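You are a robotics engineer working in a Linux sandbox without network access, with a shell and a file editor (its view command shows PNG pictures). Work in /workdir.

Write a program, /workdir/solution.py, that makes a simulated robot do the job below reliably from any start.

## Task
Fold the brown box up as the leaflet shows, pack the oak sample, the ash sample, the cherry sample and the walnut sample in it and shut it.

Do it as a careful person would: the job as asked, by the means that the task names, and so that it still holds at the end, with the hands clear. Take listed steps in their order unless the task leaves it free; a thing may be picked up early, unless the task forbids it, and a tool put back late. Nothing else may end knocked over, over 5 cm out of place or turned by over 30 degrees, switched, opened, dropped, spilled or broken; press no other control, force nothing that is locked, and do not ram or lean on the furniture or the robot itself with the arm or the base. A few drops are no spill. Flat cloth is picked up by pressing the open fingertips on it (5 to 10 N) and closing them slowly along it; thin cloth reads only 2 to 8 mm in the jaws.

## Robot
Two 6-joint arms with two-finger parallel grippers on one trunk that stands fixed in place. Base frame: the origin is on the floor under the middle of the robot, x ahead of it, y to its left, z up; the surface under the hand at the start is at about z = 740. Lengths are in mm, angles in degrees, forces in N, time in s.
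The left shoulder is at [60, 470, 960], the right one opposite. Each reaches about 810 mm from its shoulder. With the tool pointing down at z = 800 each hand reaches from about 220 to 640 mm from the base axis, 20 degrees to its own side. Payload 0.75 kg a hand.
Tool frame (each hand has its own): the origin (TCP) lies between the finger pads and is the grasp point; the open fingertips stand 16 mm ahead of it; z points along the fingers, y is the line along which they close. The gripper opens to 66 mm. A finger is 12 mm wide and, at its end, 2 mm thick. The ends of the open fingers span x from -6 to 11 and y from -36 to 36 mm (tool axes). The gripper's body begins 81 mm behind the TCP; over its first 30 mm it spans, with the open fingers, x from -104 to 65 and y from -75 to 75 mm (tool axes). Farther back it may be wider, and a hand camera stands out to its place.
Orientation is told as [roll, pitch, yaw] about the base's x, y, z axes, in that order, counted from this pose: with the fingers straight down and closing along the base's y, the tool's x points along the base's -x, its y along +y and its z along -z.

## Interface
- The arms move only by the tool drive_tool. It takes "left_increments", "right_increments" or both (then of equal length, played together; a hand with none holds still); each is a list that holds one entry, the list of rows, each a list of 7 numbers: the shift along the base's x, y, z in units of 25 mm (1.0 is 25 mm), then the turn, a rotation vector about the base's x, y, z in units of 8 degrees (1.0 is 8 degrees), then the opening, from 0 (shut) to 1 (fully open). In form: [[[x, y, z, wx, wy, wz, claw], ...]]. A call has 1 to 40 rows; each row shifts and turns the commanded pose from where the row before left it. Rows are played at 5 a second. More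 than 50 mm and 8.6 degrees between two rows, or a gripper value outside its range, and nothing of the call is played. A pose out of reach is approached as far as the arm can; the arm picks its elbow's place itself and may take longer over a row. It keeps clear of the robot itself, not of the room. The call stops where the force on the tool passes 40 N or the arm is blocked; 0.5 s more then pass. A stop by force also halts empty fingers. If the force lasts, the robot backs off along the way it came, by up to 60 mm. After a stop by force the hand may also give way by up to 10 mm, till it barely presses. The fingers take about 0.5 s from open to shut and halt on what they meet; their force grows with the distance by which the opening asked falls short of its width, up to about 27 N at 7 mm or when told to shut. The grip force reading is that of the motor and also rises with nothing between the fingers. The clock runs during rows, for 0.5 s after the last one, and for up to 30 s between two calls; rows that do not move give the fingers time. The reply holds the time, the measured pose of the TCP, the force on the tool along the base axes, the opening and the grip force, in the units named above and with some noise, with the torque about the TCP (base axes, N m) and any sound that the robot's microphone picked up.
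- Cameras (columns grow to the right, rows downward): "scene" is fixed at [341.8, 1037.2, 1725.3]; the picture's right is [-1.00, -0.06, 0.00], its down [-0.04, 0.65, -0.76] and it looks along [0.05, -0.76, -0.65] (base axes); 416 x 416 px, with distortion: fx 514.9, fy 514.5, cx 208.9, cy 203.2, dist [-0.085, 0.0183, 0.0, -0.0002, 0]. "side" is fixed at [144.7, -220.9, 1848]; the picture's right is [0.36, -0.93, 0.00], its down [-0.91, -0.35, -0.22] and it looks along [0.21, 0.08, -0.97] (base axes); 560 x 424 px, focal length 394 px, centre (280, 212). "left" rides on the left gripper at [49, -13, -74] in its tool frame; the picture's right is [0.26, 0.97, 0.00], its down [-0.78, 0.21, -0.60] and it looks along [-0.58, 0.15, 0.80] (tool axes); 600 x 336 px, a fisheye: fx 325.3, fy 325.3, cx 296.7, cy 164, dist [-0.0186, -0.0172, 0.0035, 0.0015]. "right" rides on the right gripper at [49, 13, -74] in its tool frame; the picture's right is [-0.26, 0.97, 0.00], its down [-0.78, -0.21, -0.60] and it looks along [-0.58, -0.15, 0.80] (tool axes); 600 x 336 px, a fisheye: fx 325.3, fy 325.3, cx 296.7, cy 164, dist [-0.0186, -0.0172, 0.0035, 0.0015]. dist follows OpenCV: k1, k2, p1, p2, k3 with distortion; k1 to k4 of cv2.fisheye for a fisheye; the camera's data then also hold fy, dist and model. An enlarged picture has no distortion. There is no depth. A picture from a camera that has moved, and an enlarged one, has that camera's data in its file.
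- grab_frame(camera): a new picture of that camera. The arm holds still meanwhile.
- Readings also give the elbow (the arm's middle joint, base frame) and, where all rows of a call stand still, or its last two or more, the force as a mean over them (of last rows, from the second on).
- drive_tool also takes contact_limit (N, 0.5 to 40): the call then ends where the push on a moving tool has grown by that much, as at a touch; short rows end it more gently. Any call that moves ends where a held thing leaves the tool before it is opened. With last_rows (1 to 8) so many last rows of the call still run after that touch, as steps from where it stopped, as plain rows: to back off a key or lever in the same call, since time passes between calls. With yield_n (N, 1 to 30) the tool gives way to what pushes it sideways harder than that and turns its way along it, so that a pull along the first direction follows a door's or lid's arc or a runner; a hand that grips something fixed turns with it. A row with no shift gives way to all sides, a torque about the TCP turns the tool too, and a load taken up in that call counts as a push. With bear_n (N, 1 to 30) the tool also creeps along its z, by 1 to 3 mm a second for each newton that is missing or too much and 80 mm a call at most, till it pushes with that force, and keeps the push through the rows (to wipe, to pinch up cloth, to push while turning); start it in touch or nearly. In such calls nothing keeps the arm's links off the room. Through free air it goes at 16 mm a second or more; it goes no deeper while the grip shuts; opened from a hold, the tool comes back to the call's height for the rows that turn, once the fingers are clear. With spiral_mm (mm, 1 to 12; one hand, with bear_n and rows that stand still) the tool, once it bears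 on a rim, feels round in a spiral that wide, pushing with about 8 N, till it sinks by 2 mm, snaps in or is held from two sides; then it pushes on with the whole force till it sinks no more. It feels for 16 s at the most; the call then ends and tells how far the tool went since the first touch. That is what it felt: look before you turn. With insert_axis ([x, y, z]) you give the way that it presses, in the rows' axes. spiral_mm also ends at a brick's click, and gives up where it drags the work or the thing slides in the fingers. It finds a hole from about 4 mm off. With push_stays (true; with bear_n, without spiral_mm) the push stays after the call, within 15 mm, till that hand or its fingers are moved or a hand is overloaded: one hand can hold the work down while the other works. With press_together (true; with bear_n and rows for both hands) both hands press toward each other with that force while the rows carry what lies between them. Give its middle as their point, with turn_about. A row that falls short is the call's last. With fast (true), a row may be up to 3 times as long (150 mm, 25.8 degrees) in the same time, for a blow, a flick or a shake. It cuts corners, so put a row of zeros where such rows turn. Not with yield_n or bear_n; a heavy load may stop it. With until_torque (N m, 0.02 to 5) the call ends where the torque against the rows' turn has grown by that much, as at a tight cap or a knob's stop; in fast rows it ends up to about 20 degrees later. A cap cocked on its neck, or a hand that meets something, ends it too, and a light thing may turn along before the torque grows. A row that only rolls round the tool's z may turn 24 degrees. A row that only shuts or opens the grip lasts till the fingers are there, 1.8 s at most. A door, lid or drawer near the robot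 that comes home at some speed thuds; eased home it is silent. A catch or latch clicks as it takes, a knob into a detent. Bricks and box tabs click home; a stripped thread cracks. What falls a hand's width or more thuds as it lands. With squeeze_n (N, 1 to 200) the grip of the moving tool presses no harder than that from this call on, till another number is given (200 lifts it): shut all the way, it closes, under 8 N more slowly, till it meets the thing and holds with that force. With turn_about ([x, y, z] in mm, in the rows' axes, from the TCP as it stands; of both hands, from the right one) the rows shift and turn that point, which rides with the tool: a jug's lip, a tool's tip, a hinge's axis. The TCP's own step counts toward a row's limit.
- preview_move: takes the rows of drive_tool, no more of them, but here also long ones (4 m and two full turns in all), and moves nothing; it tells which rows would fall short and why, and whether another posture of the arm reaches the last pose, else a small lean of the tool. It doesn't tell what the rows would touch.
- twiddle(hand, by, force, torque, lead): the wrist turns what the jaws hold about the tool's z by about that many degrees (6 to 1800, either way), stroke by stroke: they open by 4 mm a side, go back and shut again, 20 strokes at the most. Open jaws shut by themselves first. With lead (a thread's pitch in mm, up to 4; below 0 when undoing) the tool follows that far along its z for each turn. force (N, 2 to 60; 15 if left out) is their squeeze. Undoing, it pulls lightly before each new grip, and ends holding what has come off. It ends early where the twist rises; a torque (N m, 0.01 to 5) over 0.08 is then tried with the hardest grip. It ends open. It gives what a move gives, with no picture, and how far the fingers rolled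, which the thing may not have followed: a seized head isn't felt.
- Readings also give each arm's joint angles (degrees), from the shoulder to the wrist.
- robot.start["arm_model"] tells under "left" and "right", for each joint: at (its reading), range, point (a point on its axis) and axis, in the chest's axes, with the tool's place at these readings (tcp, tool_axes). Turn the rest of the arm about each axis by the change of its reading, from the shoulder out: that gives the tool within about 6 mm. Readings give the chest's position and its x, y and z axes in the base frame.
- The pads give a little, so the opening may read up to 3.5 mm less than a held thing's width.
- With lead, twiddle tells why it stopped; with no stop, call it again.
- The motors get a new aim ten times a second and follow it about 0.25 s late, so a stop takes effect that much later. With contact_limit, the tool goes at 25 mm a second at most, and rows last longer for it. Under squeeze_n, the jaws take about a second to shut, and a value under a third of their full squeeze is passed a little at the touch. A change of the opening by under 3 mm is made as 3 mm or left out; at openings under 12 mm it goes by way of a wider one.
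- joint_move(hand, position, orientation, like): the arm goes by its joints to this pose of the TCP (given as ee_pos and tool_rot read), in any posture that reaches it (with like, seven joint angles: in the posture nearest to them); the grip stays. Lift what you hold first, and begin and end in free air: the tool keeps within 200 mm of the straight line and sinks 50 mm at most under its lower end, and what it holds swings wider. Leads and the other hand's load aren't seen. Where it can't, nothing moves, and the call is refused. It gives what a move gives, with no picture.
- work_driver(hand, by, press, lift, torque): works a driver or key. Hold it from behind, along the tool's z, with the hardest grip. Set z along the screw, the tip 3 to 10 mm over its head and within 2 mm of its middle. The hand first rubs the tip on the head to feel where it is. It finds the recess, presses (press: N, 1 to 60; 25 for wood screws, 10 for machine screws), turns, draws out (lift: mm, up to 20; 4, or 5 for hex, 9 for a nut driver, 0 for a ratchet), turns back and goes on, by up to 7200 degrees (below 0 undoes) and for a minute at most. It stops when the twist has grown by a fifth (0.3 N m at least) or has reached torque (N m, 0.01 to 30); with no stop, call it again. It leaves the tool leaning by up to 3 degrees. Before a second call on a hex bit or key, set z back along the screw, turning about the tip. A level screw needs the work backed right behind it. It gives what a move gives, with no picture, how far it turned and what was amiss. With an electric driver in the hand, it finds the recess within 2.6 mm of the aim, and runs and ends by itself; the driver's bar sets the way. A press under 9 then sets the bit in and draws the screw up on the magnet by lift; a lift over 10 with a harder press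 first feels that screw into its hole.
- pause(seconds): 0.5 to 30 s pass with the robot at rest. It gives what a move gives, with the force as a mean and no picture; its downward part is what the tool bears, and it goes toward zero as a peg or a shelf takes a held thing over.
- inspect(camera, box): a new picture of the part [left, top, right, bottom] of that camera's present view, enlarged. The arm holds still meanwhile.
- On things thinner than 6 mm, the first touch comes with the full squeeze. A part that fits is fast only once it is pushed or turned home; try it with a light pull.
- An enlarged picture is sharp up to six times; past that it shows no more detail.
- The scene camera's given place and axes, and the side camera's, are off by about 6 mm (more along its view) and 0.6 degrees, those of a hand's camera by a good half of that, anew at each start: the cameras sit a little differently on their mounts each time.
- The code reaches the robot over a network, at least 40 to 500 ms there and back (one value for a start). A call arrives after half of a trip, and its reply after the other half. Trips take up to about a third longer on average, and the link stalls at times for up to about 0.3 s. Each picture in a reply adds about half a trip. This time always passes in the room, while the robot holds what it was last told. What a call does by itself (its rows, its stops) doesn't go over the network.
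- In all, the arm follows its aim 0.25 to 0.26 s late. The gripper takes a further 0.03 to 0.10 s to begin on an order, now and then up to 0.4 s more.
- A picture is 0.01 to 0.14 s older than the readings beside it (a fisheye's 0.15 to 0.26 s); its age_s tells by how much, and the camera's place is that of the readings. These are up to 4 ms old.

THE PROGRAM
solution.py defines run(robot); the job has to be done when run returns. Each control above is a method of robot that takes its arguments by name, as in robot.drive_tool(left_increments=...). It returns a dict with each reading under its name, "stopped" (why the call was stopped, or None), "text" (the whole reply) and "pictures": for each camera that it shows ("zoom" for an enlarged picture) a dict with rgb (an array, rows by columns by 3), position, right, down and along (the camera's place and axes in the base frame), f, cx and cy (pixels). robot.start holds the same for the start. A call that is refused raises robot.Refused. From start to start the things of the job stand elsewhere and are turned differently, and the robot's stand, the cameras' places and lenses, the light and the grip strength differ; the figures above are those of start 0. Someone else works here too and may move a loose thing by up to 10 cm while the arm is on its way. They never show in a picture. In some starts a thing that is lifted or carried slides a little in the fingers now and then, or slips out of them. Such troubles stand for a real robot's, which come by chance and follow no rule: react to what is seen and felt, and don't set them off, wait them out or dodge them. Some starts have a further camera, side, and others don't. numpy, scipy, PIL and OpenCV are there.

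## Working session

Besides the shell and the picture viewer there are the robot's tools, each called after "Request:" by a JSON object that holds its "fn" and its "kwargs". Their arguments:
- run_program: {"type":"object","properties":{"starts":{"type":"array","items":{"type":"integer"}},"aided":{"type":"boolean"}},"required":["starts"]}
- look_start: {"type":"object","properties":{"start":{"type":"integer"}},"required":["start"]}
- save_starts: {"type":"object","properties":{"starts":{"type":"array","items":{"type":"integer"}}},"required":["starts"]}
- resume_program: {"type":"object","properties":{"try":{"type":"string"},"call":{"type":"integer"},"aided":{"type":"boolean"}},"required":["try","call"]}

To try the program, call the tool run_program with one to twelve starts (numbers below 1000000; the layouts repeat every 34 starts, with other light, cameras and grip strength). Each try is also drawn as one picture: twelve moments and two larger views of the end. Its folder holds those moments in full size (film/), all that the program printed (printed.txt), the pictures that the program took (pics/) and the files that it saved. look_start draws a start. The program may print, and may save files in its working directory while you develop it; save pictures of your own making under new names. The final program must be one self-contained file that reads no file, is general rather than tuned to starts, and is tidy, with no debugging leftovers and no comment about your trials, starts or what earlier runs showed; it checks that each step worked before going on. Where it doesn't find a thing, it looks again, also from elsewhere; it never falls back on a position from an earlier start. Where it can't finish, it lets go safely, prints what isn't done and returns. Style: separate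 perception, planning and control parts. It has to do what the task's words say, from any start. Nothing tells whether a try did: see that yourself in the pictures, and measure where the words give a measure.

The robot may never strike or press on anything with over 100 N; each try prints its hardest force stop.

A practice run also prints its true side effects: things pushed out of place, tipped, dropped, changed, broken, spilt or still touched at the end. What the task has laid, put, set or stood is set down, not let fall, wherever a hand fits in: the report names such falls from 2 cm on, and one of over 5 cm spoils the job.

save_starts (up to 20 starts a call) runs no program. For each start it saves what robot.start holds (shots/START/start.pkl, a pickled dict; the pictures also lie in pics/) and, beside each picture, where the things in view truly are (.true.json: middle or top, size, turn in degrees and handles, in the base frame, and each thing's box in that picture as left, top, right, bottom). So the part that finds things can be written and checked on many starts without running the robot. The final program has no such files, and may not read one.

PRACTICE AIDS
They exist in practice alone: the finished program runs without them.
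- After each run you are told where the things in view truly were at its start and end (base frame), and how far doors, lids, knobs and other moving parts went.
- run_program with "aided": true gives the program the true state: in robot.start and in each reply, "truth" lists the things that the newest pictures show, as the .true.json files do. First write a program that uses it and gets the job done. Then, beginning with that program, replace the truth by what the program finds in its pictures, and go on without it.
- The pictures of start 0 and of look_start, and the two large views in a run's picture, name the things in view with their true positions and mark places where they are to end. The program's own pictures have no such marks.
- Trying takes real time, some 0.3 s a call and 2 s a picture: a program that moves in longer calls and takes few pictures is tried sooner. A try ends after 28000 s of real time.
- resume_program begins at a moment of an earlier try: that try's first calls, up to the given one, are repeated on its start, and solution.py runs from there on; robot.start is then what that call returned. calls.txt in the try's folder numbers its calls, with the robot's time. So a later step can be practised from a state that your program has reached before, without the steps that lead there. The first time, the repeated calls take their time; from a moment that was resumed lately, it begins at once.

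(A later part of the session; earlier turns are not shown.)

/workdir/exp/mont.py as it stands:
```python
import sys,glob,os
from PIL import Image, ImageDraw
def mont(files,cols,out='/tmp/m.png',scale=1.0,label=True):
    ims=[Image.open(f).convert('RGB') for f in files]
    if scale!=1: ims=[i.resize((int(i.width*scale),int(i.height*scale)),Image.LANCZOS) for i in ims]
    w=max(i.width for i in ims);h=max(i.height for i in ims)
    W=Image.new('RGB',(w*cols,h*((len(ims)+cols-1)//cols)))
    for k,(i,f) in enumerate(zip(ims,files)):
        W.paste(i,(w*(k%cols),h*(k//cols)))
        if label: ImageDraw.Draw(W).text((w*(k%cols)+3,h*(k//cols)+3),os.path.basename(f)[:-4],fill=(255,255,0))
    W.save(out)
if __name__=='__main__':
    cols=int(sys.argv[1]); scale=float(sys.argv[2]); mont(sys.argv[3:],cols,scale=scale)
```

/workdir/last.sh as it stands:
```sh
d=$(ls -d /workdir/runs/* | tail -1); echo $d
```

```bash
cd /workdir; ls; cat exp/steps.py
```

```text
exp
last.sh
pics
runs
shots
show.sh
solution.py
src
start0
def see(rig,hand,mm=5,deg=2):
    S=rig.survey; S.unsettle(mm,deg); ok=S.absorb(rig.look(hand)); print('see',hand,ok,np.array(S.quality),S.state[36:]); return ok
def drag(rig,target):
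    S=rig.survey; L,R=rig.arms['left'],rig.arms['right']; spots={R:vec(0,-70,CARD),L:vec(0,260,CARD)}
    def aim(arm,box,lift=0,press=0,way=0*X):
        P=box@spots[arm]; return fingertip(P+Z*lift,facing(arm.hand,P,max(0,(np.linalg.norm((P-SHOULDER[arm.hand])[:2])-520)/3)),0,push=press*(-Z+0.35*way))
    B=S.box
    rig.travel({a:aim(a,B,12) for a in spots}); rig.play({a:straight(a.aim,[aim(a,B,0,9)]) for a in spots}); st(rig,'press',R,L)
    n=12; boxes=[on_table(*(B.p+(target.p-B.p)*t)[:2],B.yaw+wrap(target.yaw-B.yaw)*t) for t in eased(n)]
    way={a:unit(target@spots[a]-B@spots[a]) for a in spots}
    rig.play({a:[aim(a,b,0,9,way[a]) for b in boxes] for a in spots},rest=2); S.unsettle(10,3,target); st(rig,'dragged',R,L)
    rig.play({a:straight(a.aim,[aim(a,target,0,0),aim(a,target,15,0)]) for a in spots}); st(rig,'up',R,L)
def hold(rig,arm,spot,toward,lean=35,press=20):
    A=lambda *a: pressing(spot,toward,lean,*a).placed(rig.survey.box)
    rig.travel({arm:A(25,0)}); rig.move(arm,A(2,0),A(0,press)); st(rig,'hold',arm)
def nip(rig,arm,f,top=30):
    S=rig.survey; h=arm.hand
    def s2(tag): st(rig,f'{tag} Q{rig.reply[h+"_gripper_force"]}',arm)
    A=lambda *a,**k: f.nip(*a,**k).placed(S.box)
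    r0=-3.5
    rig.travel({arm:A(r0,f.span,lift=40,out=7)}); see(rig,h,3,1)
    for attempt in range(3):
        rig.move(arm,A(r0,f.span,lift=4,out=7)); rig.settle(arm,within=1.5)
        rig.move(arm,A(r0,f.span,out=7,press=6),A(r0,f.span,out=-1,press=6,inward=6),speed=.6); s2('slid')
        rig.move(arm,A(r0,f.span,press=22,inward=5),rest=0)
        rig.play({arm:[arm.aim.copy(opening=f.width-10)]},squeeze_n=10,rest=0); s2('squeeze')
        w=arm.width+2
        rig.move(arm,*[A(r,w,press=22,inward=5).copy(opening=f.width-10) for r in np.linspace(0,top,6)],speed=.8,rest=3); s2('rolled')
        held=arm.width>w-9
        rig.move(arm,A(top,66,press=6),A(top/2,66,press=6),A(0,66,press=3),A(0,66,lift=2),rest=0); s2('back')
        if held: return
def sweep(rig,arm,f,top,dwell=5,start=15,effort=1):
    S=rig.survey
    A=lambda *a,**k: f.behind(*a,**k).placed(S.box)
    if start<30:
        rig.move(arm,*[f.foot(*a).placed(S.box) for a in ((6,),(6,5),(-2,5,6))],speed=.6); st(rig,'foot',arm)
    rig.move(arm,*[A(t,effort=effort) for t in np.linspace(start,top,18)],rest=5*dwell); st(rig,f'swept {top}',arm)
    back=0.6*top-12
    rig.move(arm,*[A(t,effort=max(0,t-back-15)/(top-back)) for t in np.linspace(top,back,8)],speed=1.3); st(rig,'released',arm)
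def lift(rig,arm,by=60): rig.move(arm,arm.aim.copy(push=(0,0,0)),arm.aim.copy(push=(0,0,0),shift=by*Z),speed=1.5,rest=0)
def side(rig,arm,s,y=-55):
    f=Fold('side',vec(s*86.5,y,0),s*X,50.5,176,upright(Y))
    nip(rig,arm,f,27); sweep(rig,arm,f,138,6,start=12); lift(rig,arm,45)
    rig.survey.angles['side'+'+-'[s<0]]=80
def ear(rig,arm,s,end,top=118):
    A=lambda *a: ear_aim(s,end,*a).placed(rig.survey.box)
    rig.travel({arm:A(-20).copy(shift=55*Z)})
    rig.move(arm,*[A(t) for t in np.linspace(-20,40,5)],speed=.8); st(rig,'ear40',arm)
    rig.move(arm,*[A(t) for t in np.linspace(40,top,7)],speed=.8,rest=20); st(rig,'ear',arm)
    rig.move(arm,*[A(t,0) for t in np.linspace(top,50,6)],A(50,0).copy(shift=50*Z),speed=1.2); st(rig,'ear free')
    rig.survey.angles[('front','back')[end>0]+' ear'+'+-'[s<0]]=78
def front1(rig,arm):
    S=rig.survey; R=upright(-X)
    f=Fold('inner',vec(0,-148.5,0),-Y,48.1,170,R)
    nip(rig,arm,f,33)
    A=lambda *a,**k: rolling_aim(R,*a,**k).placed(S.box)
    P=lambda y,z: fingertip(vec(0,y,z),leaning(R,-Y,30),OPENING,-Y).placed(S.box)
    rig.move(arm,P(-204,6),P(-204,0).copy(push=-3*Z),P(-190,0).copy(push=-3*Z+4*Y),speed=.6); st(rig,'under',arm)
    rig.move(arm,A(8,8,39,30),A(25,10,37,30),A(45,14,37,28),A(68,20,39,24),speed=.7); st(rig,'68',arm)
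    rig.move(arm,A(79,28,40,20),A(82,45,40,20),speed=.6); st(rig,'82/45',arm)
    rig.move(arm,A(81,70,39,20),speed=.6); st(rig,'81/70',arm)
    rig.move(arm,A(80,95,38,20),speed=.6); st(rig,'80/95',arm)
    rig.move(arm,A(82,120,36,20),speed=.6,rest=20); st(rig,'82/120',arm)
    rig.move(arm,A(78,100,36,24),A(65,82,36,28),A(48,65,34,30,gap=6),speed=.8); st(rig,'free',arm)
    lift(rig,arm,40)
def front2(rig,arm):
    S=rig.survey; R=upright(-X)
    A=lambda *a,**k: rolling_aim(R,*a,finger=Y,**k).placed(S.box)
    V=lambda *a: straddling_aim(R,*a).placed(S.box)
    rig.move(arm,A(54,66,33,40,gap=30,opening=56),A(54,66,33,40,gap=6,opening=56),squeeze_n=200); st(rig,'over',arm)
    rig.move(arm,A(62,76,34,42,opening=52),V(72,86,35,5),V(80,95,35,7),V(85,108,35,10),speed=.5); st(rig,'V90',arm)
    rig.move(arm,V(88,125,35,18),V(89,142,35,25),speed=.5); st(rig,'V135',arm)
    rig.move(arm,V(90,160,35,31),V(90,180,35,35),speed=.5,rest=3); st(rig,'V180',arm)
    rig.play({arm:[arm.aim.copy(opening=0)]},rest=3); st(rig,'pinch',arm)
    rig.play({arm:[arm.aim.copy(opening=35)]},rest=2); st(rig,'open',arm)
    lift(rig,arm,60)
```

```bash
cd /workdir; cat src/00_head.py src/10_geometry.py src/40_planning.py
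```

```text
"""Fold a roll-end mailer box from its flat blank, pack four wood samples in it and shut it.

Lengths are in mm, angles in degrees. The parts are: geometry, perception, planning, control and the job.
"""
import math

import cv2
import numpy as np
from scipy.optimize import least_squares
from scipy.spatial.transform import Rotation


# ======================================================================================
# Geometry
# ======================================================================================

TABLE_Z = 740.0
X, Y, Z = np.eye(3)


def vec(*values):
    return np.array(values, float)


def unit(v):
    v = np.asarray(v, float)
    return v / np.linalg.norm(v)


def turn(axis, degrees):
    """Rotation matrix about an axis."""
    x, y, z = unit(axis)
    k = np.array([[0, -z, y], [z, 0, -x], [-y, x, 0]])
    a = math.radians(degrees)
    return np.eye(3) + math.sin(a) * k + (1 - math.cos(a)) * k @ k


def turn_by(rotvec):
    return Rotation.from_rotvec(rotvec, degrees=True).as_matrix()


def turn_between(start, end):
    """Rotation vector that takes one orientation to another."""
    return Rotation.from_matrix(end @ start.T).as_rotvec(degrees=True)


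def wrap(degrees):
    return (degrees + 180.0) % 360.0 - 180.0


class Pose:
    """A rigid placement: position p and axes R."""

    def __init__(self, p=(0, 0, 0), R=np.eye(3)):
        self.p = np.array(p, float)
        self.R = np.array(R, float)

    def __matmul__(self, other):
        if isinstance(other, Pose):
            return Pose(self.p + self.R @ other.p, self.R @ other.R)
        return np.asarray(other, float) @ self.R.T + self.p

    def inverse(self):
        return Pose(-self.R.T @ self.p, self.R.T)

    def shifted(self, by):
        return Pose(self.p + by, self.R)

    @property
    def yaw(self):
        return math.degrees(math.atan2(self.R[1, 0], self.R[0, 0]))


def nudged(pose, by):
    """The pose shifted by the first three numbers and turned about its own origin by the last three."""
    return Pose(pose.p + by[:3], turn_by(by[3:]) @ pose.R)


def on_table(x, y, yaw):
    return Pose((x, y, TABLE_Z), turn(Z, yaw))


# The box's frame lies under the middle of its floor: y toward the lid, z up.
CARD = 3.0
FLOOR_X, FLOOR_Y, WALL = 86.5, 91.6, 50.0
SAMPLE = vec(66, 46, 20)


def _whole(half):
    return half + [(-x, y) for x, y in reversed(half)]


def _panels():
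    """name: (parent, point on the crease, crease's axis, outline on the flat blank)"""
    panels = {
        "floor": (None, (0, 0), X, _whole([(86.5, -91.6), (86.5, 91.6)])),
        "front": ("floor", (0, -91.6), -X, _whole([(88.5, -142.0), (88.5, -97.0), (86.5, -91.6)])),
        "top": ("front", (0, -141.6), -X, _whole([(84.3, -148.5), (84.8, -141.6)])),
        "inner": ("top", (0, -148.5), -X, _whole([(29, -196.6), (33, -199.6), (62, -199.6), (66, -196.6),
                                                   (80.5, -196.6), (84.2, -148.5)])),
        "back": ("floor", (0, 91.6), X, _whole([(86.8, 91.6), (86.8, 141.6)])),
        "lid": ("back", (0, 141.6), X, _whole([(83, 141.6), (83, 314.6)])),
        "flap": ("lid", (0, 314.6), X, _whole([(77.5, 314.6), (65.4, 356.2)])),
    }
    for s, tag in ((1, "+"), (-1, "-")):
        def flip(points):
            return [(s * x, y) for x, y in points][::s]
        panels["side" + tag] = ("floor", (s * 86.5, 0), -s * Y,
                                flip([(86.5, -88.2), (137, -88.2), (137, 88.2), (86.5, 88.2)]))
        panels["front ear" + tag] = ("side" + tag, (s * 112, -88.2), -X,
                                     flip([(90.3, -148), (124.5, -148), (135.1, -128.5), (135.1, -88.2), (90.3, -88.2)]))
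        panels["back ear" + tag] = ("side" + tag, (s * 112, 88.2), X,
                                    flip([(90.2, 88.2), (135, 88.2), (135, 125), (125, 145), (90.2, 145)]))
        panels["wing" + tag] = ("lid", (s * 82, 228), -s * Y,
                                flip([(82, 147.5), (90.8, 149.7), (97.5, 154), (107.5, 164.5), (116.4, 178),
                                      (124.2, 193.6), (124.2, 291.2), (82, 308.6)]))
    return panels


PANELS = _panels()


def panel_poses(angles):
    """For each panel, the pose that takes its place on the flat blank to its place at these crease angles."""
    poses = {}
    for name, (parent, point, axis, _) in PANELS.items():
        if parent is None:
            poses[name] = Pose()
            continue
        R = turn(axis, angles.get(name, 0.0))
        crease = vec(*point, CARD / 2)
        poses[name] = poses[parent] @ Pose(crease - R @ crease, R)
    return poses


# The arms: waist, shoulder, elbow, forearm roll, wrist pitch, wrist roll.
SHOULDER = {"left": vec(60, 470, 960), "right": vec(60, -470, 960)}
SENSE = {"left": -1.0, "right": 1.0}
UPPER_ARM, FOREARM, HAND = vec(60, 0, 300), 300.0, 200.0
JOINT_RANGE = np.array([[-175, 175], [-104, 70], [2, 178], [-175, 175], [-105, 126], [-175, 175]], float)
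WRIST_TO_TOOL = np.array([[0, 0, 1], [0, 1, 0], [-1, 0, 0.0]])
TOOL_DOWN = np.diag([-1.0, 1.0, -1.0])
OPENING, TIP = 66.0, 16.5


def arm_chain(hand, q):
    """Tool pose, joint axes and points on them at joint angles q."""
    s = SENSE[hand]
    waist = turn(Z, s * q[0])
    elbow = SHOULDER[hand] + waist @ turn(Y, q[1]) @ UPPER_ARM
    forearm = waist @ turn(Y, q[1] + q[2] - 90)
    wrist = elbow + forearm[:, 0] * FOREARM
    rolled = forearm @ turn(X, s * q[3])
    R = rolled @ turn(Y, q[4]) @ turn(X, s * q[5]) @ WRIST_TO_TOOL
    axes = np.array([s * Z, waist[:, 1], waist[:, 1], s * forearm[:, 0], rolled[:, 1], s * R[:, 2]])
    points = np.array([SHOULDER[hand], SHOULDER[hand], elbow, wrist, wrist, wrist])
    return Pose(wrist + R[:, 2] * HAND, R), axes, points


def arm_joints(hand, tool):
    """Joint angles (elbow up, wrist bent down) for a tool pose, or None if it is out of reach."""
    s = SENSE[hand]
    w = tool.p - HAND * tool.R[:, 2] - SHOULDER[hand]
    upper, d = np.linalg.norm(UPPER_ARM), np.linalg.norm(w)
    if not 60 < d < upper + FOREARM - 0.5:
        return None
    azimuth, rise = math.degrees(math.atan2(w[1], w[0])), math.asin(w[2] / d)
    a = math.acos((upper ** 2 + d * d - FOREARM ** 2) / (2 * upper * d))
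    b = math.acos((FOREARM ** 2 + d * d - upper ** 2) / (2 * FOREARM * d))
    shoulder = 90 - math.degrees(rise + a + math.atan2(UPPER_ARM[0], UPPER_ARM[2]))
    pitch = math.degrees(b - rise)
    m = (turn(Z, azimuth) @ turn(Y, pitch)).T @ tool.R @ WRIST_TO_TOOL.T
    bend = math.degrees(math.acos(min(1.0, max(-1.0, m[0, 0]))))
    roll, spin = math.degrees(math.atan2(m[1, 0], -m[2, 0])), math.degrees(math.atan2(m[0, 1], m[0, 2]))
    return vec(s * azimuth, shoulder, pitch + 90 - shoulder, s * roll, bend, s * spin)


def tool_axes(along, closing):
    """Tool orientation with the fingers along one direction, closing as nearly as can be along another."""
    z = unit(along)
    y = unit(closing - z * np.dot(closing, z))
    return np.column_stack([np.cross(y, z), y, z])



# ======================================================================================
# Planning
# ======================================================================================

class Aim:
    """A tool pose with the opening, and a push (base axes, N) that a point of the tool is to exert."""

    def __init__(self, tool, opening, push=(0, 0, 0), at=(0, 0, TIP)):
        self.tool, self.opening = tool, float(opening)
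        self.push, self.at = np.array(push, float), np.array(at, float)

    def copy(self, opening=None, push=None, shift=(0, 0, 0)):
        return Aim(self.tool.shifted(shift), self.opening if opening is None else opening,
                   self.push if push is None else push, self.at)

    def placed(self, frame):
        return Aim(frame @ self.tool, self.opening, frame.R @ self.push, self.at)

    def toward(self, other, t):
        tool = nudged(self.tool, t * np.r_[other.tool.p - self.tool.p, turn_between(self.tool.R, other.tool.R)])
        return Aim(tool, *(a + t * (b - a) for a, b in
                           ((self.opening, other.opening), (self.push, other.push), (self.at, other.at))))


def distance(a, b):
    """How far two tool poses are apart, with a degree counted as a millimetre and a half."""
    return math.hypot(np.linalg.norm(a.p - b.p), 1.5 * np.linalg.norm(turn_between(a.R, b.R)))


def straight(start, aims, speed=1.0):
    """One aim for each row, along straight pieces, with a gentle start and end."""
    aims = [start, *aims]
    lengths = [max(np.linalg.norm(b.tool.p - a.tool.p) / 12, np.linalg.norm(turn_between(a.tool.R, b.tool.R)) / 4,
                   abs(b.opening - a.opening) / 25, np.linalg.norm(b.push - a.push) / 7, 1e-3) / speed
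               for a, b in zip(aims, aims[1:])]
    marks = np.r_[0, np.cumsum(lengths)]
    places = np.interp(eased(marks[-1]) * marks[-1], marks, np.arange(len(aims)))
    return [aims[i].toward(aims[i + 1], s - i) for s in places for i in [min(int(s), len(aims) - 2)]]


def eased(rows):
    """Shares of a way at the end of each row, for a way that takes so many rows at full speed."""
    steps = np.ones(math.ceil(rows) + (rows > 2))
    if rows > 2:
        steps[[0, -1]] = 0.5
    return np.cumsum(steps) / steps.sum()


# Outermost points of the gripper with its cameras, in the tool's frame.
HULL = np.array([(x, s * y, z) for s in (1, -1) for x, y, z in
                 [(6, 36, 17), (-6, 36, 17), (20, 76, -72), (-20, 76, -72), (20, 76, -100), (-20, 76, -100),
                  (65, 28, -66), (65, 28, -88), (-60, 25, -115), (-113, 25, -115), (-113, 25, -158)]], float)


def detour(hand, start, end, clearance=95.0):
    """A way through free air: up, across by the joints and down."""
    def raised(aim):
        return aim.copy(shift=Z * max(0.0, TABLE_Z + clearance - (aim.tool @ HULL)[:, 2].min()), push=(0, 0, 0))

    first, last = raised(start), raised(end)
    q0, q1 = arm_joints(hand, first.tool), arm_joints(hand, last.tool)
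    if q0 is None or q1 is None:
        raise Trouble(f"the {hand} hand has no way to {np.round(end.tool.p)}")
    across = [raised(Aim(arm_chain(hand, q0 + t * (q1 - q0))[0], first.opening + t * (last.opening - first.opening)))
              for t in np.linspace(0, 1, 13)[1:]]
    return straight(start, [first, *across, end], speed=1.8)


def upright(camera_side):
    """Fingers straight down, with the hand's camera toward this side."""
    return np.column_stack([camera_side, np.cross(-Z, camera_side), -Z])


def leaning(R, toward, degrees):
    """The same hand with its upper end leant toward a level direction."""
    return turn(np.cross(Z, toward), degrees) @ R


def fingertip(point, R, opening=0.0, side=None, push=(0, 0, 0)):
    """The aim that puts the shut fingers' tip, or that of the open finger on this side, at a point."""
    at = vec(0, 0 if side is None else np.sign(R[:, 1] @ side) * opening / 2, TIP)
    return Aim(Pose(point - R @ at, R), opening, push, at)


def facing(hand, point, lean=0.0):
    """The arm's easiest orientation at a point, leant toward its shoulder."""
    back = unit((SHOULDER[hand] - point) * vec(1, 1, 0))
    return leaning(upright(back), back, lean)


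def pressing(spot, toward, lean, lift=0.0, press=0.0):
    """Both fingertips on the card at a spot, the hand leaning out of the other's way."""
    R = leaning(upright(toward), toward, lean)
    at = vec(5.5, 0, TIP)
    return Aim(Pose(spot + (CARD + lift) * Z - R @ at, R), 50.0, -press * Z, at)


def crease_moment(angle, length):
    """What it takes, in N mm, to fold a crease of this length to an angle."""
    return 0.0216 * length * (0.45 * angle + 5)


class Fold:
    """The aims, in the box's frame, that raise a flat panel and fold it over."""

    INSET = 10.0

    def __init__(self, name, crease, outward, width, length, R):
        self.name, self.crease, self.outward, self.R = name, crease, outward, R
        self.width, self.length = width, length
        self.span = width + self.INSET - 1

    def nip(self, roll, opening, lift=0.0, out=0.0, press=0.0, inward=0.0):
        """One finger presses inside the crease; the other takes the free edge and rises as the hand rolls."""
        R = leaning(self.R, -self.outward, roll)
        return fingertip(self.crease + (out - self.INSET) * self.outward + (CARD + lift) * Z, R, opening,
                         -self.outward, -press * Z - inward * self.outward)

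    def direction(self, angle):
        return self.outward * math.cos(math.radians(angle)) + Z * math.sin(math.radians(angle))

    def foot(self, out, press=0.0, inward=0.0):
        """The outer fingertip on the table, so far beyond the free edge."""
        return fingertip(self.crease + (self.width + out) * self.outward + (press == 0) * 4 * Z, self.R, OPENING,
                         self.outward, -press * Z - inward * self.outward)

    def behind(self, angle, depth=10.0, gap=0.0, effort=1.0):
        """The outer finger lies behind the panel at this angle, its tip so deep below the free edge."""
        normal = self.direction(angle + 90)
        edge = self.crease + CARD / 2 * (Z - normal) + (self.width - 1.5 + gap) * self.direction(angle)
        push = effort * (normal * crease_moment(angle, self.length) / (self.width - depth)
                         - self.direction(angle) * np.interp(angle, (55, 85), (4, 0)))
        return fingertip(edge - depth * self.direction(max(angle, 83.5)), self.R, OPENING, self.outward, push)


def ear_aim(side, end, angle, effort=1.0):
    """A fingertip low down behind the ear of this side (-1, 1) and end of the box, with the ear at this angle."""
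    along, ahead = (turn(Z, side * end * a) @ (end * Y) for a in (angle, angle + 90))
    point = vec(side * 90, end * 88.2, 12 + 13 * max(0.0, -side * along[0])) + 47 * along - CARD / 2 * ahead
    lean = (22 if side > 0 else np.interp(angle, (0, 90), (0, 16))) * end * Y + 12 * side * X * (end * along[1])
    R = leaning(turn(Z, side * end * max(angle, 0) / 2) @ upright(end * Y), lean, np.linalg.norm(lean))
    return fingertip(point, R, 45.0, -ahead, effort * ahead * crease_moment(max(angle, 0), 70) / 47)


def on_front(raised, rolled, place):
    """A point on the outside of the front wall or the inner wall, and the way into the card there."""
    panel = panel_poses({"front": raised, "top": rolled / 2, "inner": rolled / 2})["front" if place < 0 else "inner"]
    return panel @ vec(0, -141.6 - place if place < 0 else -148.5 - place, 0), panel.R @ Z


def rolling_aim(R, raised, rolled, place, tilt, gap=0.0, opening=OPENING, finger=-Y):
    """One fingertip on the inner wall, so far from its crease."""
    point, normal = on_front(raised, rolled, place)
    push = normal * crease_moment(rolled / 2, 330) / (place + 4) * (gap == 0)
    return fingertip(point - gap * normal, leaning(R, -Y, tilt), opening, finger, push)


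def straddling_aim(R, raised, rolled, place, below):
    """One fingertip on the inner wall and the other on the front wall, so far below its top."""
    inner, normal = on_front(raised, rolled, place)
    across = inner - on_front(raised, rolled, -below)[0]
    tilt = math.degrees(math.atan2(across[2], across[1]))
    push = Z * normal[2] * crease_moment(rolled / 2, 330) / (place + 4)
    return fingertip(inner, leaning(R, -Y, tilt), np.linalg.norm(across), Y, push)
```

```bash
cd /workdir; cat src/50_control.py exp/lib1.py exp/e17.py exp/mk.py show.sh
```

```text
# ======================================================================================
# Control
# ======================================================================================

class Trouble(Exception):
    """A step did not come off."""


class Arm:
    """One arm. Turns true tool poses into orders that allow for its sag, friction and softness."""

    FRICTION = vec(0.25, 0.66, 0.36, 0.08, 0.0, 0.26)
    GIVE = np.degrees(1 / vec(46, 200, 190, 100, 90, 10.4))
    TRAIL = vec(0.25, 0.0, 0.0, 0.05, 0.45, 0.2)

    def __init__(self, hand, survey, reading):
        self.hand, self.survey = hand, survey
        self.note(reading)
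        self.opening = min(OPENING, self.width)
        self.heading = np.zeros(6)
        self.goal = self.joints
        self.order = self.joints + self.sag(self.joints)
        self.aim = Aim(self.tool, self.opening)

    def note(self, reading):
        R = Rotation.from_euler("xyz", reading[self.hand + "_tool_rot"], degrees=True).as_matrix() @ TOOL_DOWN
        listed = np.delete(np.array(reading[self.hand + "_joint angles"], float), 2)
        exact = arm_joints(self.hand, Pose(reading[self.hand + "_ee_pos"], R))
        self.joints = exact if exact is not None and np.abs(exact - listed).max() < 1 else listed
        self.width = reading[self.hand + "_gripper_width"]
        self.force = np.array(reading[self.hand + "_contact_force"], float)

    @property
    def tool(self):
        return arm_chain(self.hand, self.joints + self.survey.offsets(self.hand))[0]

    def sag(self, q):
        tool, _, points = arm_chain(self.hand, q)
        elbow, wrist, hand = (np.linalg.norm((p - points[0])[:2]) for p in (points[2], points[3], tool @ (-110 * Z)))
        return vec(0, -(0.9 * elbow + 0.9 * wrist + 1.9 * hand) / 1000, -0.2, 0, 0, 0)

    def bend(self, q, aim):
        """How far beyond the goal the joints have to be told to go, to push as wanted."""
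        tool, axes, points = arm_chain(self.hand, q)
        return self.GIVE * (np.cross(axes, (tool @ aim.at - points) / 1000) @ aim.push)

    def solve(self, tool):
        q = arm_joints(self.hand, tool)
        if q is None:
            raise Trouble(f"the {self.hand} hand cannot reach {np.round(tool.p)}")
        return q - self.survey.offsets(self.hand)

    def rows(self, aims):
        """Rows for drive_tool that pass through these aims, one row each."""
        rows = []
        for aim in aims:
            goal = self.solve(aim.tool)
            step = goal - self.goal
            self.heading = np.clip(self.heading + step / 0.15, -1, 1)
            order = goal + self.sag(goal) + self.FRICTION * self.heading + self.bend(goal, aim)
            rows.append(self.row(order + self.TRAIL * step * (aim is not aims[-1]), aim.opening))
            self.goal, self.aim = goal, aim
        return rows

    def row(self, order, opening):
        before, after = arm_chain(self.hand, self.order)[0], arm_chain(self.hand, order)[0]
        shift, spin = after.p - before.p, turn_between(before.R, after.R)
        share = min(1.0, 49.5 / max(np.linalg.norm(shift), 1e-9), 8.5 / max(np.linalg.norm(spin), 1e-9))
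        if share < 1:
            order = arm_joints(self.hand, nudged(before, share * np.r_[shift, spin]))
        self.order, self.opening = order, opening
        return [float(v) for v in (*(share * shift / 25), *(share * spin / 8), np.clip(opening / OPENING, 0, 1))]

    def anchor(self):
        """At rest in free air, the joints show where the standing order truly lies."""
        self.order = self.joints + self.sag(self.joints) + self.FRICTION * self.heading
        self.goal = self.joints

    def halted(self):
        """After a stop, the robot's own aim is where the tool stands."""
        self.order, self.goal, self.heading = self.joints, self.joints, np.zeros(6)
        self.aim = Aim(self.tool, self.opening)


class Rig:
    """Both arms and the cameras."""

    def __init__(self, robot):
        self.robot, self.survey = robot, Survey()
        self.arms = {hand: Arm(hand, self.survey, robot.start) for hand in SHOULDER}
        self.reply = robot.start

    def play(self, ways, rest=1, **options):
        """Plays a list of aims for each arm that is to move, together. Tells whether it ran to its end."""
        count = max(len(aims) for aims in ways.values()) + rest
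        rows = {arm: arm.rows(aims + [aims[-1].copy() for _ in range(count - len(aims))]) for arm, aims in ways.items()}
        for first in range(0, count, 40):
            self.reply = self.robot.drive_tool(
                **{arm.hand + "_increments": [r[first:first + 40]] for arm, r in rows.items()}, **options)
            for arm in self.arms.values():
                arm.note(self.reply)
            if self.reply["stopped"]:
                for arm in ways:
                    arm.halted()
                return False
            if "out of reach" in self.reply["text"]:
                for arm in ways:
                    arm.anchor()
                    arm.aim = Aim(arm.tool, arm.opening)
                return False
        return True

    def move(self, arm, *aims, speed=1.0, **options):
        return self.play({arm: straight(arm.aim, aims, speed)}, **options)

    def settle(self, *arms, within=1.2):
        """Takes out what is left of the error, in free air."""
        for _ in range(3):
            off = [arm for arm in arms if distance(arm.tool, arm.aim.tool) > within]
            if not off:
                return
            for arm in off:
                arm.anchor()
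            self.play({arm: [arm.aim] for arm in off})

    def travel(self, goals):
        """Takes hands through free air to these aims."""
        self.play({arm: detour(arm.hand, arm.aim, aim) for arm, aim in goals.items()}, rest=2)
        for arm in goals:
            arm.anchor()

    def look(self, camera):
        picture = self.robot.grab_frame(camera=camera)["pictures"][camera]
        return View(picture, camera, self.arms[camera].joints if camera in self.arms else None)

import builtins, signal, pickle, base64, traceback
np.set_printoptions(precision=1, suppress=True, linewidth=200)
def _dog(*a): raise SystemExit('watchdog')
signal.signal(signal.SIGALRM,_dog); signal.alarm(2400)
def print(*a):
    with open('out.txt','a') as f: builtins.print(*a,file=f)
def dump(rig,tag,extra=None):
    st=dict(survey={k:v for k,v in rig.survey.__dict__.items()},extra=extra,arms={h:dict(order=a.order,goal=a.goal,heading=a.heading,opening=a.opening,aim=(a.aim.tool.p,a.aim.tool.R,a.aim.opening,a.aim.push,a.aim.at)) for h,a in rig.arms.items()})
    rig.reply=rig.robot.pause(seconds=0.5)
    builtins.print('CMD',tag,rig.reply['clock'],base64.b64encode(pickle.dumps(st)).decode(),file=open('state.txt','a'))
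def restore(robot):
    robot.start=robot.pause(seconds=0.5)
    rig=Rig(robot); st=pickle.loads(base64.b64decode(STATE)); rig.survey.__dict__.update(st['survey']); rig.extra=st['extra']
    for h,a in rig.arms.items():
        d=st['arms'][h]; p,R,*rest=d.pop('aim'); a.__dict__.update(d); a.aim=Aim(Pose(p,R),*rest)
    return rig
def angles(r):
    return ' '.join(f"{''.join(w[0] for w in t['name'].split()[2:])}={t['now']:.0f}" for t in r.get('truth',[]) if 'now' in t and abs(t['now'])>1)+' '+' '.join(f"box{[int(x) for x in t['centre']]} {t['yaw']:.0f}/{t.get('tilt')}" for t in r.get('truth',[]) if t['name']=='brown box')
def true_box(r):
    t=[t for t in r['truth'] if t['name']=='brown box'][0]; return on_table(*t['centre'][:2],t['yaw'])
_cams={}
def zoom(rig,cam,P,half):
    if cam not in _cams: _cams[cam]=rig.look(cam)
    c=_cams[cam]; u,v=c.project(np.array(P,float)); W,H=c.size
    hh=min(half*c.focal[0]/np.linalg.norm(P-c.pose.p),H/2); hw=hh*W/H
    u=np.clip(u,hw,W-hw); v=np.clip(v,hh,H-hh)
    return rig.robot.inspect(camera=cam,box=[float(x) for x in (u-hw,v-hh,u+hw,v+hh)])
def st(rig,tag,*arms):
    B=rig.survey.box.inverse(); s=tag
    for a in arms:
        s+=f" {a.hand[0]} at{B@(a.tool@a.aim.at)} err{B.R@(a.tool@a.aim.at-a.aim.tool@a.aim.at)} r{B.R@turn_between(a.aim.tool.R,a.tool.R)} F{B.R@a.force} w{a.width}"
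    print(s,angles(rig.reply),('STOP '+str(rig.reply['stopped'])) if rig.reply.get('stopped') else '',' '.join(l for l in rig.reply.get('text','').split('\n') if 'sound' in l.lower() or 'click' in l.lower() or 'short' in l.lower()))
_play=Rig.play
def _logged(self,ways,*a,**k):
    ok=_play(self,ways,*a,**k)
    with open('log.pkl','ab') as f: pickle.dump(({h:dict(order=a.order,goal=a.goal,heading=a.heading,joints=a.joints,push=a.aim.push,at=a.aim.at,moved=a in ways) for h,a in self.arms.items()},{a:v for a,v in self.reply.items() if a!='pictures'}),f)
    if not ok: print('STOPPED',self.reply['stopped'],[l[:200] for l in self.reply['text'].split('\n') if 'reach' in l])
    return ok
Rig.play=_logged
def natural(hand,p,lean=0,spin=0,side=0):
    d=np.array(p)-SHOULDER[hand]; az=math.degrees(math.atan2(d[1],d[0]))
    return Pose(p,turn(Z,az)@turn(X,side)@turn(Y,-lean)@turn(Z,spin)@TOOL_DOWN)
def peek(rig,arm,target,dist,lean,spin,side):
    T=natural(arm.hand,target,lean,spin,side); look=T.R@vec(-.58,0,.8)
    return Aim(T.shifted(-look*dist-T.R@vec(49,0,-74)),OPENING)
def park(hand): return Aim(arm_chain(hand,vec(5,-15,105,0,90,0))[0],OPENING)
def calibrate(rig):
    S=rig.survey; L,R=rig.arms['left'],rig.arms['right']
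    for dist,lean,spin,side in ((300,-15,0,0),(260,0,75,-20),(260,0,-75,20),(280,-25,0,-25)):
        rig.travel({L:peek(rig,L,S.box@vec(0,220,0),dist,lean,spin,side),R:peek(rig,R,S.box@vec(0,-110,0),dist,lean,-spin,-side)})
        st(rig,'cal',L,R)
        for h in SHOULDER:
            print(h,S.absorb(rig.look(h)),np.array(S.quality))
    print(S.state[:12],S.state[12:24],S.state[36:])
def run(robot):
    rig=restore(robot); S=rig.survey; L,R=rig.arms['left'],rig.arms['right']
    front1(rig,R); zoom(rig,'side',S.box@vec(0,-80,0),170); dump(rig,'front1')
    front2(rig,R); zoom(rig,'side',S.box@vec(0,-80,0),170); dump(rig,'front2')
import sys,glob,re
state=None
if len(sys.argv)>2:
    d=glob.glob(f'/workdir/runs/{int(sys.argv[2]):03d}_*'+(f'start{sys.argv[4]}' if len(sys.argv)>4 else ''))[0]
    L=[l for l in open(d+'/state.txt') if l.split()[1]==sys.argv[3]][-1].split()
    t=float(L[2]); state=L[3]
    calls=[l.split() for l in open(d+'/calls.txt')]
    c=min((c for c in calls if c[0].isdigit()),key=lambda c:abs(float(c[1])-t+0.1))
    print('resume',d.split('/')[-1],c,t)
open('/workdir/solution.py','w').write(''.join(open(f).read() for f in sorted(glob.glob('/workdir/src/*.py')))+f'STATE={state!r}\n'+open('/workdir/exp/lib1.py').read()+''.join(open(f'/workdir/exp/{n}.py').read() for n in sys.argv[1].split('+')))
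d=$(/workdir/last.sh); date +%H:%M; cut -c1-230 $d/out.txt | sed 's/, 74[12]\]/]/; s/\/0  $//; s/ r\[[^]]*\]//; s/  */ /g; s/\[ /[/g' | grep -v "${1:-^slid\|^squeeze\|^back\|^see}"
```

Request:
{"fn": "resume_program", "kwargs": {"try": "028_start0", "call": 67, "aided": true}}

```text
start 0: the program ran to its end; ended at 245 s after 29 calls; force stops 1, the hardest at 40 N; side effects: sample box is still touched; sample box inner is still touched; picture: runs/029_start0/film.png
truly, at the start (base frame, mm): brown box middle [342.0, -49.0, 741.0], turned 9.0 degrees; oak sample middle [439.0, 334.0, 750.0], turned 92.0 degrees; brown box inside top [342.0, -47.0, 743.0], turned 9.0 degrees; ash sample middle [270.0, -350.0, 750.0], turned 50.0 degrees; cherry sample middle [660.0, 392.0, 750.0], turned 11.0 degrees; walnut sample middle [548.0, -415.0, 750.0], turned -151.0 degrees; brown box right lid wing middle [407.0, 195.0, 741.0], turned to 0.0 degrees (shut 90.0, open 0.0); brown box right back ear middle [435.0, 83.0, 741.0], turned to 0.0 degrees (shut 90.0, open 0.0); brown box lid middle [308.0, 177.0, 741.0], turned to 0.0 degrees (shut 90.0, open 0.0); brown box back wall middle [325.0, 66.0, 741.0], turned to -0.0 degrees (shut 90.0, open 0.0); brown box inner wall middle [369.0, -220.0, 741.0], turned to 0.0 degrees (shut 90.0, open 0.0); brown box wall top middle [365.0, -192.0, 741.0], turned to -0.0 degrees (shut 90.0, open 0.0); brown box front wall middle [360.0, -164.0, 741.0], turned to -0.0 degrees (shut 90.0, open 0.0); brown box right front ear middle [471.0, -148.0, 741.0], turned to -0.0 degrees (shut 90.0, open 0.0); brown box lid flap middle [291.0, 282.0, 741.0], turned to 0.0 degrees (shut 90.0, open 0.0); brown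 box right side middle [453.0, -32.0, 741.0], turned to 0.0 degrees (shut 90.0, open 0.0)
truly, at the end (base frame, mm): brown box middle [404.0, -50.0, 741.0], turned 4.0 degrees; oak sample middle [455.0, 339.0, 750.0], turned 114.0 degrees; brown box inside top [404.0, -48.0, 743.0], turned 4.0 degrees; ash sample middle [270.0, -350.0, 750.0], turned 50.0 degrees; cherry sample middle [660.0, 392.0, 750.0], turned 11.0 degrees; walnut sample middle [548.0, -415.0, 750.0], turned -151.0 degrees; brown box inner wall middle [411.0, -137.0, 814.0], turned to 31.9 degrees (shut 90.0, open 0.0); brown box back wall middle [395.0, 67.0, 741.0], turned to 0.0 degrees (shut 90.0, open 0.0); brown box wall top middle [412.0, -155.0, 793.0], turned to 29.3 degrees (shut 90.0, open 0.0); brown box front wall middle [412.0, -148.0, 766.0], turned to 73.4 degrees (shut 90.0, open 0.0); brown box right front ear middle [473.0, -135.0, 771.0], turned to 85.8 degrees (shut 90.0, open 0.0); brown box left front ear middle [350.0, -144.0, 771.0], turned to 86.0 degrees (shut 90.0, open 0.0); brown box left back ear middle [305.0, 59.0, 766.0], turned to -0.7 degrees (shut 90.0, open 0.0); brown box right back ear middle [486.0, 73.0, 766.0], turned to -0.9 degrees (shut 90.0, open 0.0); brown box left side middle [314.0, -57.0, 766.0], turned to 80.9 degrees (shut 90.0, open 0.0); brown box right side middle [495.0, -43.0, 766.0], turned to 80.4 degrees (shut 90.0, open 0.0)
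truly, parts that move: brown box right lid wing turns from 90 (shut) to 0 (open) degrees: 0 at the start, 0 to 0 on the way, 0 at the end; brown box right back ear turns from 90 (shut) to 0 (open) degrees: 0 at the start, -1 to 0 on the way, -0.9 at the end; brown box lid turns from 90 (shut) to 0 (open) degrees: 0 at the start, -0.4 to 0 on the way, -0.4 at the end; brown box back wall turns from 90 (shut) to 0 (open) degrees: -0 at the start, -0 to 0.4 on the way, 0 at the end; brown box inner wall turns from 90 (shut) to 0 (open) degrees: 0 at the start, 0 to 56.6 on the way, 31.9 at the end; brown box wall top turns from 90 (shut) to 0 (open) degrees: -0 at the start, -0 to 54.1 on the way, 29.3 at the end; brown box front wall turns from 90 (shut) to 0 (open) degrees: -0 at the start, -0.2 to 94.9 on the way, 73.4 at the end; brown box right front ear turns from 90 (shut) to 0 (open) degrees: -0 at the start, -1 to 124.5 on the way, 85.8 at the end
```

```bash
cd /workdir; ./show.sh; python3 exp/mont.py 2 1.0 $(./last.sh)/pics/*zoom.png
```

```text
12:08
rolled Q8.4 r at[-3.6 -137.1 0.1] err[-3.6 1.4 -2.9] F[-2.3 -8.3 26.5] w54.4 iw=20 wt=22 lfe=69 rfe=71 rs=76 ls=74 box[399, -57] 4
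under r at[0.8 -194. 0.2] err[0.8 -4. 0.2] F[-4.8 -11.4 13.4] w66.0 iw=4 wt=6 rfe=71 lfe=69 rs=76 ls=74 box[399, -57] 4
68 r at[-4.4 -112.3 90.9] err[-4.4 2.3 -2.6] F[-4.7 -4.6 0.7] w65.8 iw=13 wt=16 fw=65 lfe=80 rfe=80 ls=71 rs=72 box[399, -57] 4
82/45 r at[-5. -70.6 89.5] err[-5. 3.3 -1. ] F[-4.2 -4.4 3. ] w65.5 iw=12 wt=16 fw=92 lfe=96 rfe=96 ls=71 rs=72 box[399, -57] 4
81/70 r at[-4.4 -58.7 77.5] err[-4.4 4.3 0.2] F[-2.6 -3.1 4.7] w65.5 iw=19 wt=27 fw=95 lfe=106 rfe=106 ls=72 rs=72 box[399, -57] 4
80/95 r at[-4.2 -51.8 64.4] err[-4.2 6.6 3.3] F[-3. -1.3 9.7] w64.6 iw=26 wt=44 fw=95 lfe=114 rfe=114 ls=77 rs=76 box[399, -57] 4
82/120 r at[-3.8 -52.1 55.9] err[-3.8 7. 12.7] F[-5.8 -1.1 23.6] w64.3 iw=50 wt=36 fw=94 lfe=116 rfe=116 ls=80 rs=80 box[399, -57] 4
free r at[-1.2 -120.2 78.4] err[-1.2 -0.4 -1.3] F[5. 3.1 -2.2] w65.5 iw=26 wt=20 fw=53 rfe=80 lfe=80 ls=80 rs=79 box[399, -57] 4
over r at[-1.9 -109.6 79.6] err[-1.9 1.8 -1.6] F[-3.2 -1.6 2.7] w57.3 iw=29 wt=24 fw=59 lfe=81 rfe=81 ls=78 rs=78 box[399, -57] 4
V90 r at[-4.4 -63.3 56. ] err[-4.4 -7. 6.5] F[-16.4 -17.3 26.5] w42.1 wt=30 iw=57 fw=93 lfe=104 rfe=104 ls=80 rs=80 box[400, -57] 4
STOPPED stopped in row 5 (right hand): the force on the tool passed its limit at 40 N (the readings are from after the stop); the commanded pose is now the measured one []
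V135 r at[-3.5 -79.4 54.1] err[0. 0. 0.] F[2.7 1.7 4.8] w37.9 wt=34 iw=54 fw=92 lfe=104 rfe=104 ls=80 rs=80 box[400, -56] 4/0 STOP stopped in row 5 (right hand): the force on the tool passed its limit at 40 N (t
V180 r at[5.4 -69.7 55.2] err[5.4 13.5 38.7] F[-9.3 -4.7 31.3] w15.9 wt=41 iw=50 fw=92 rfe=99 lfe=98 ls=81 rs=81 box[403, -52] 4
pinch r at[8. -72. 55.5] err[8. 11.2 39. ] F[-6. -5.1 37.8] w0.0 wt=54 iw=35 fw=92 rfe=100 lfe=99 ls=83 rs=83 box[405, -51] 5
open r at[10.3 -76.3 57.8] err[10.3 6.9 41.3] F[-0.6 -1.5 1.8] w34.6 wt=45 iw=39 fw=91 rfe=96 lfe=96 ls=82 rs=82 box[405, -50] 5
```

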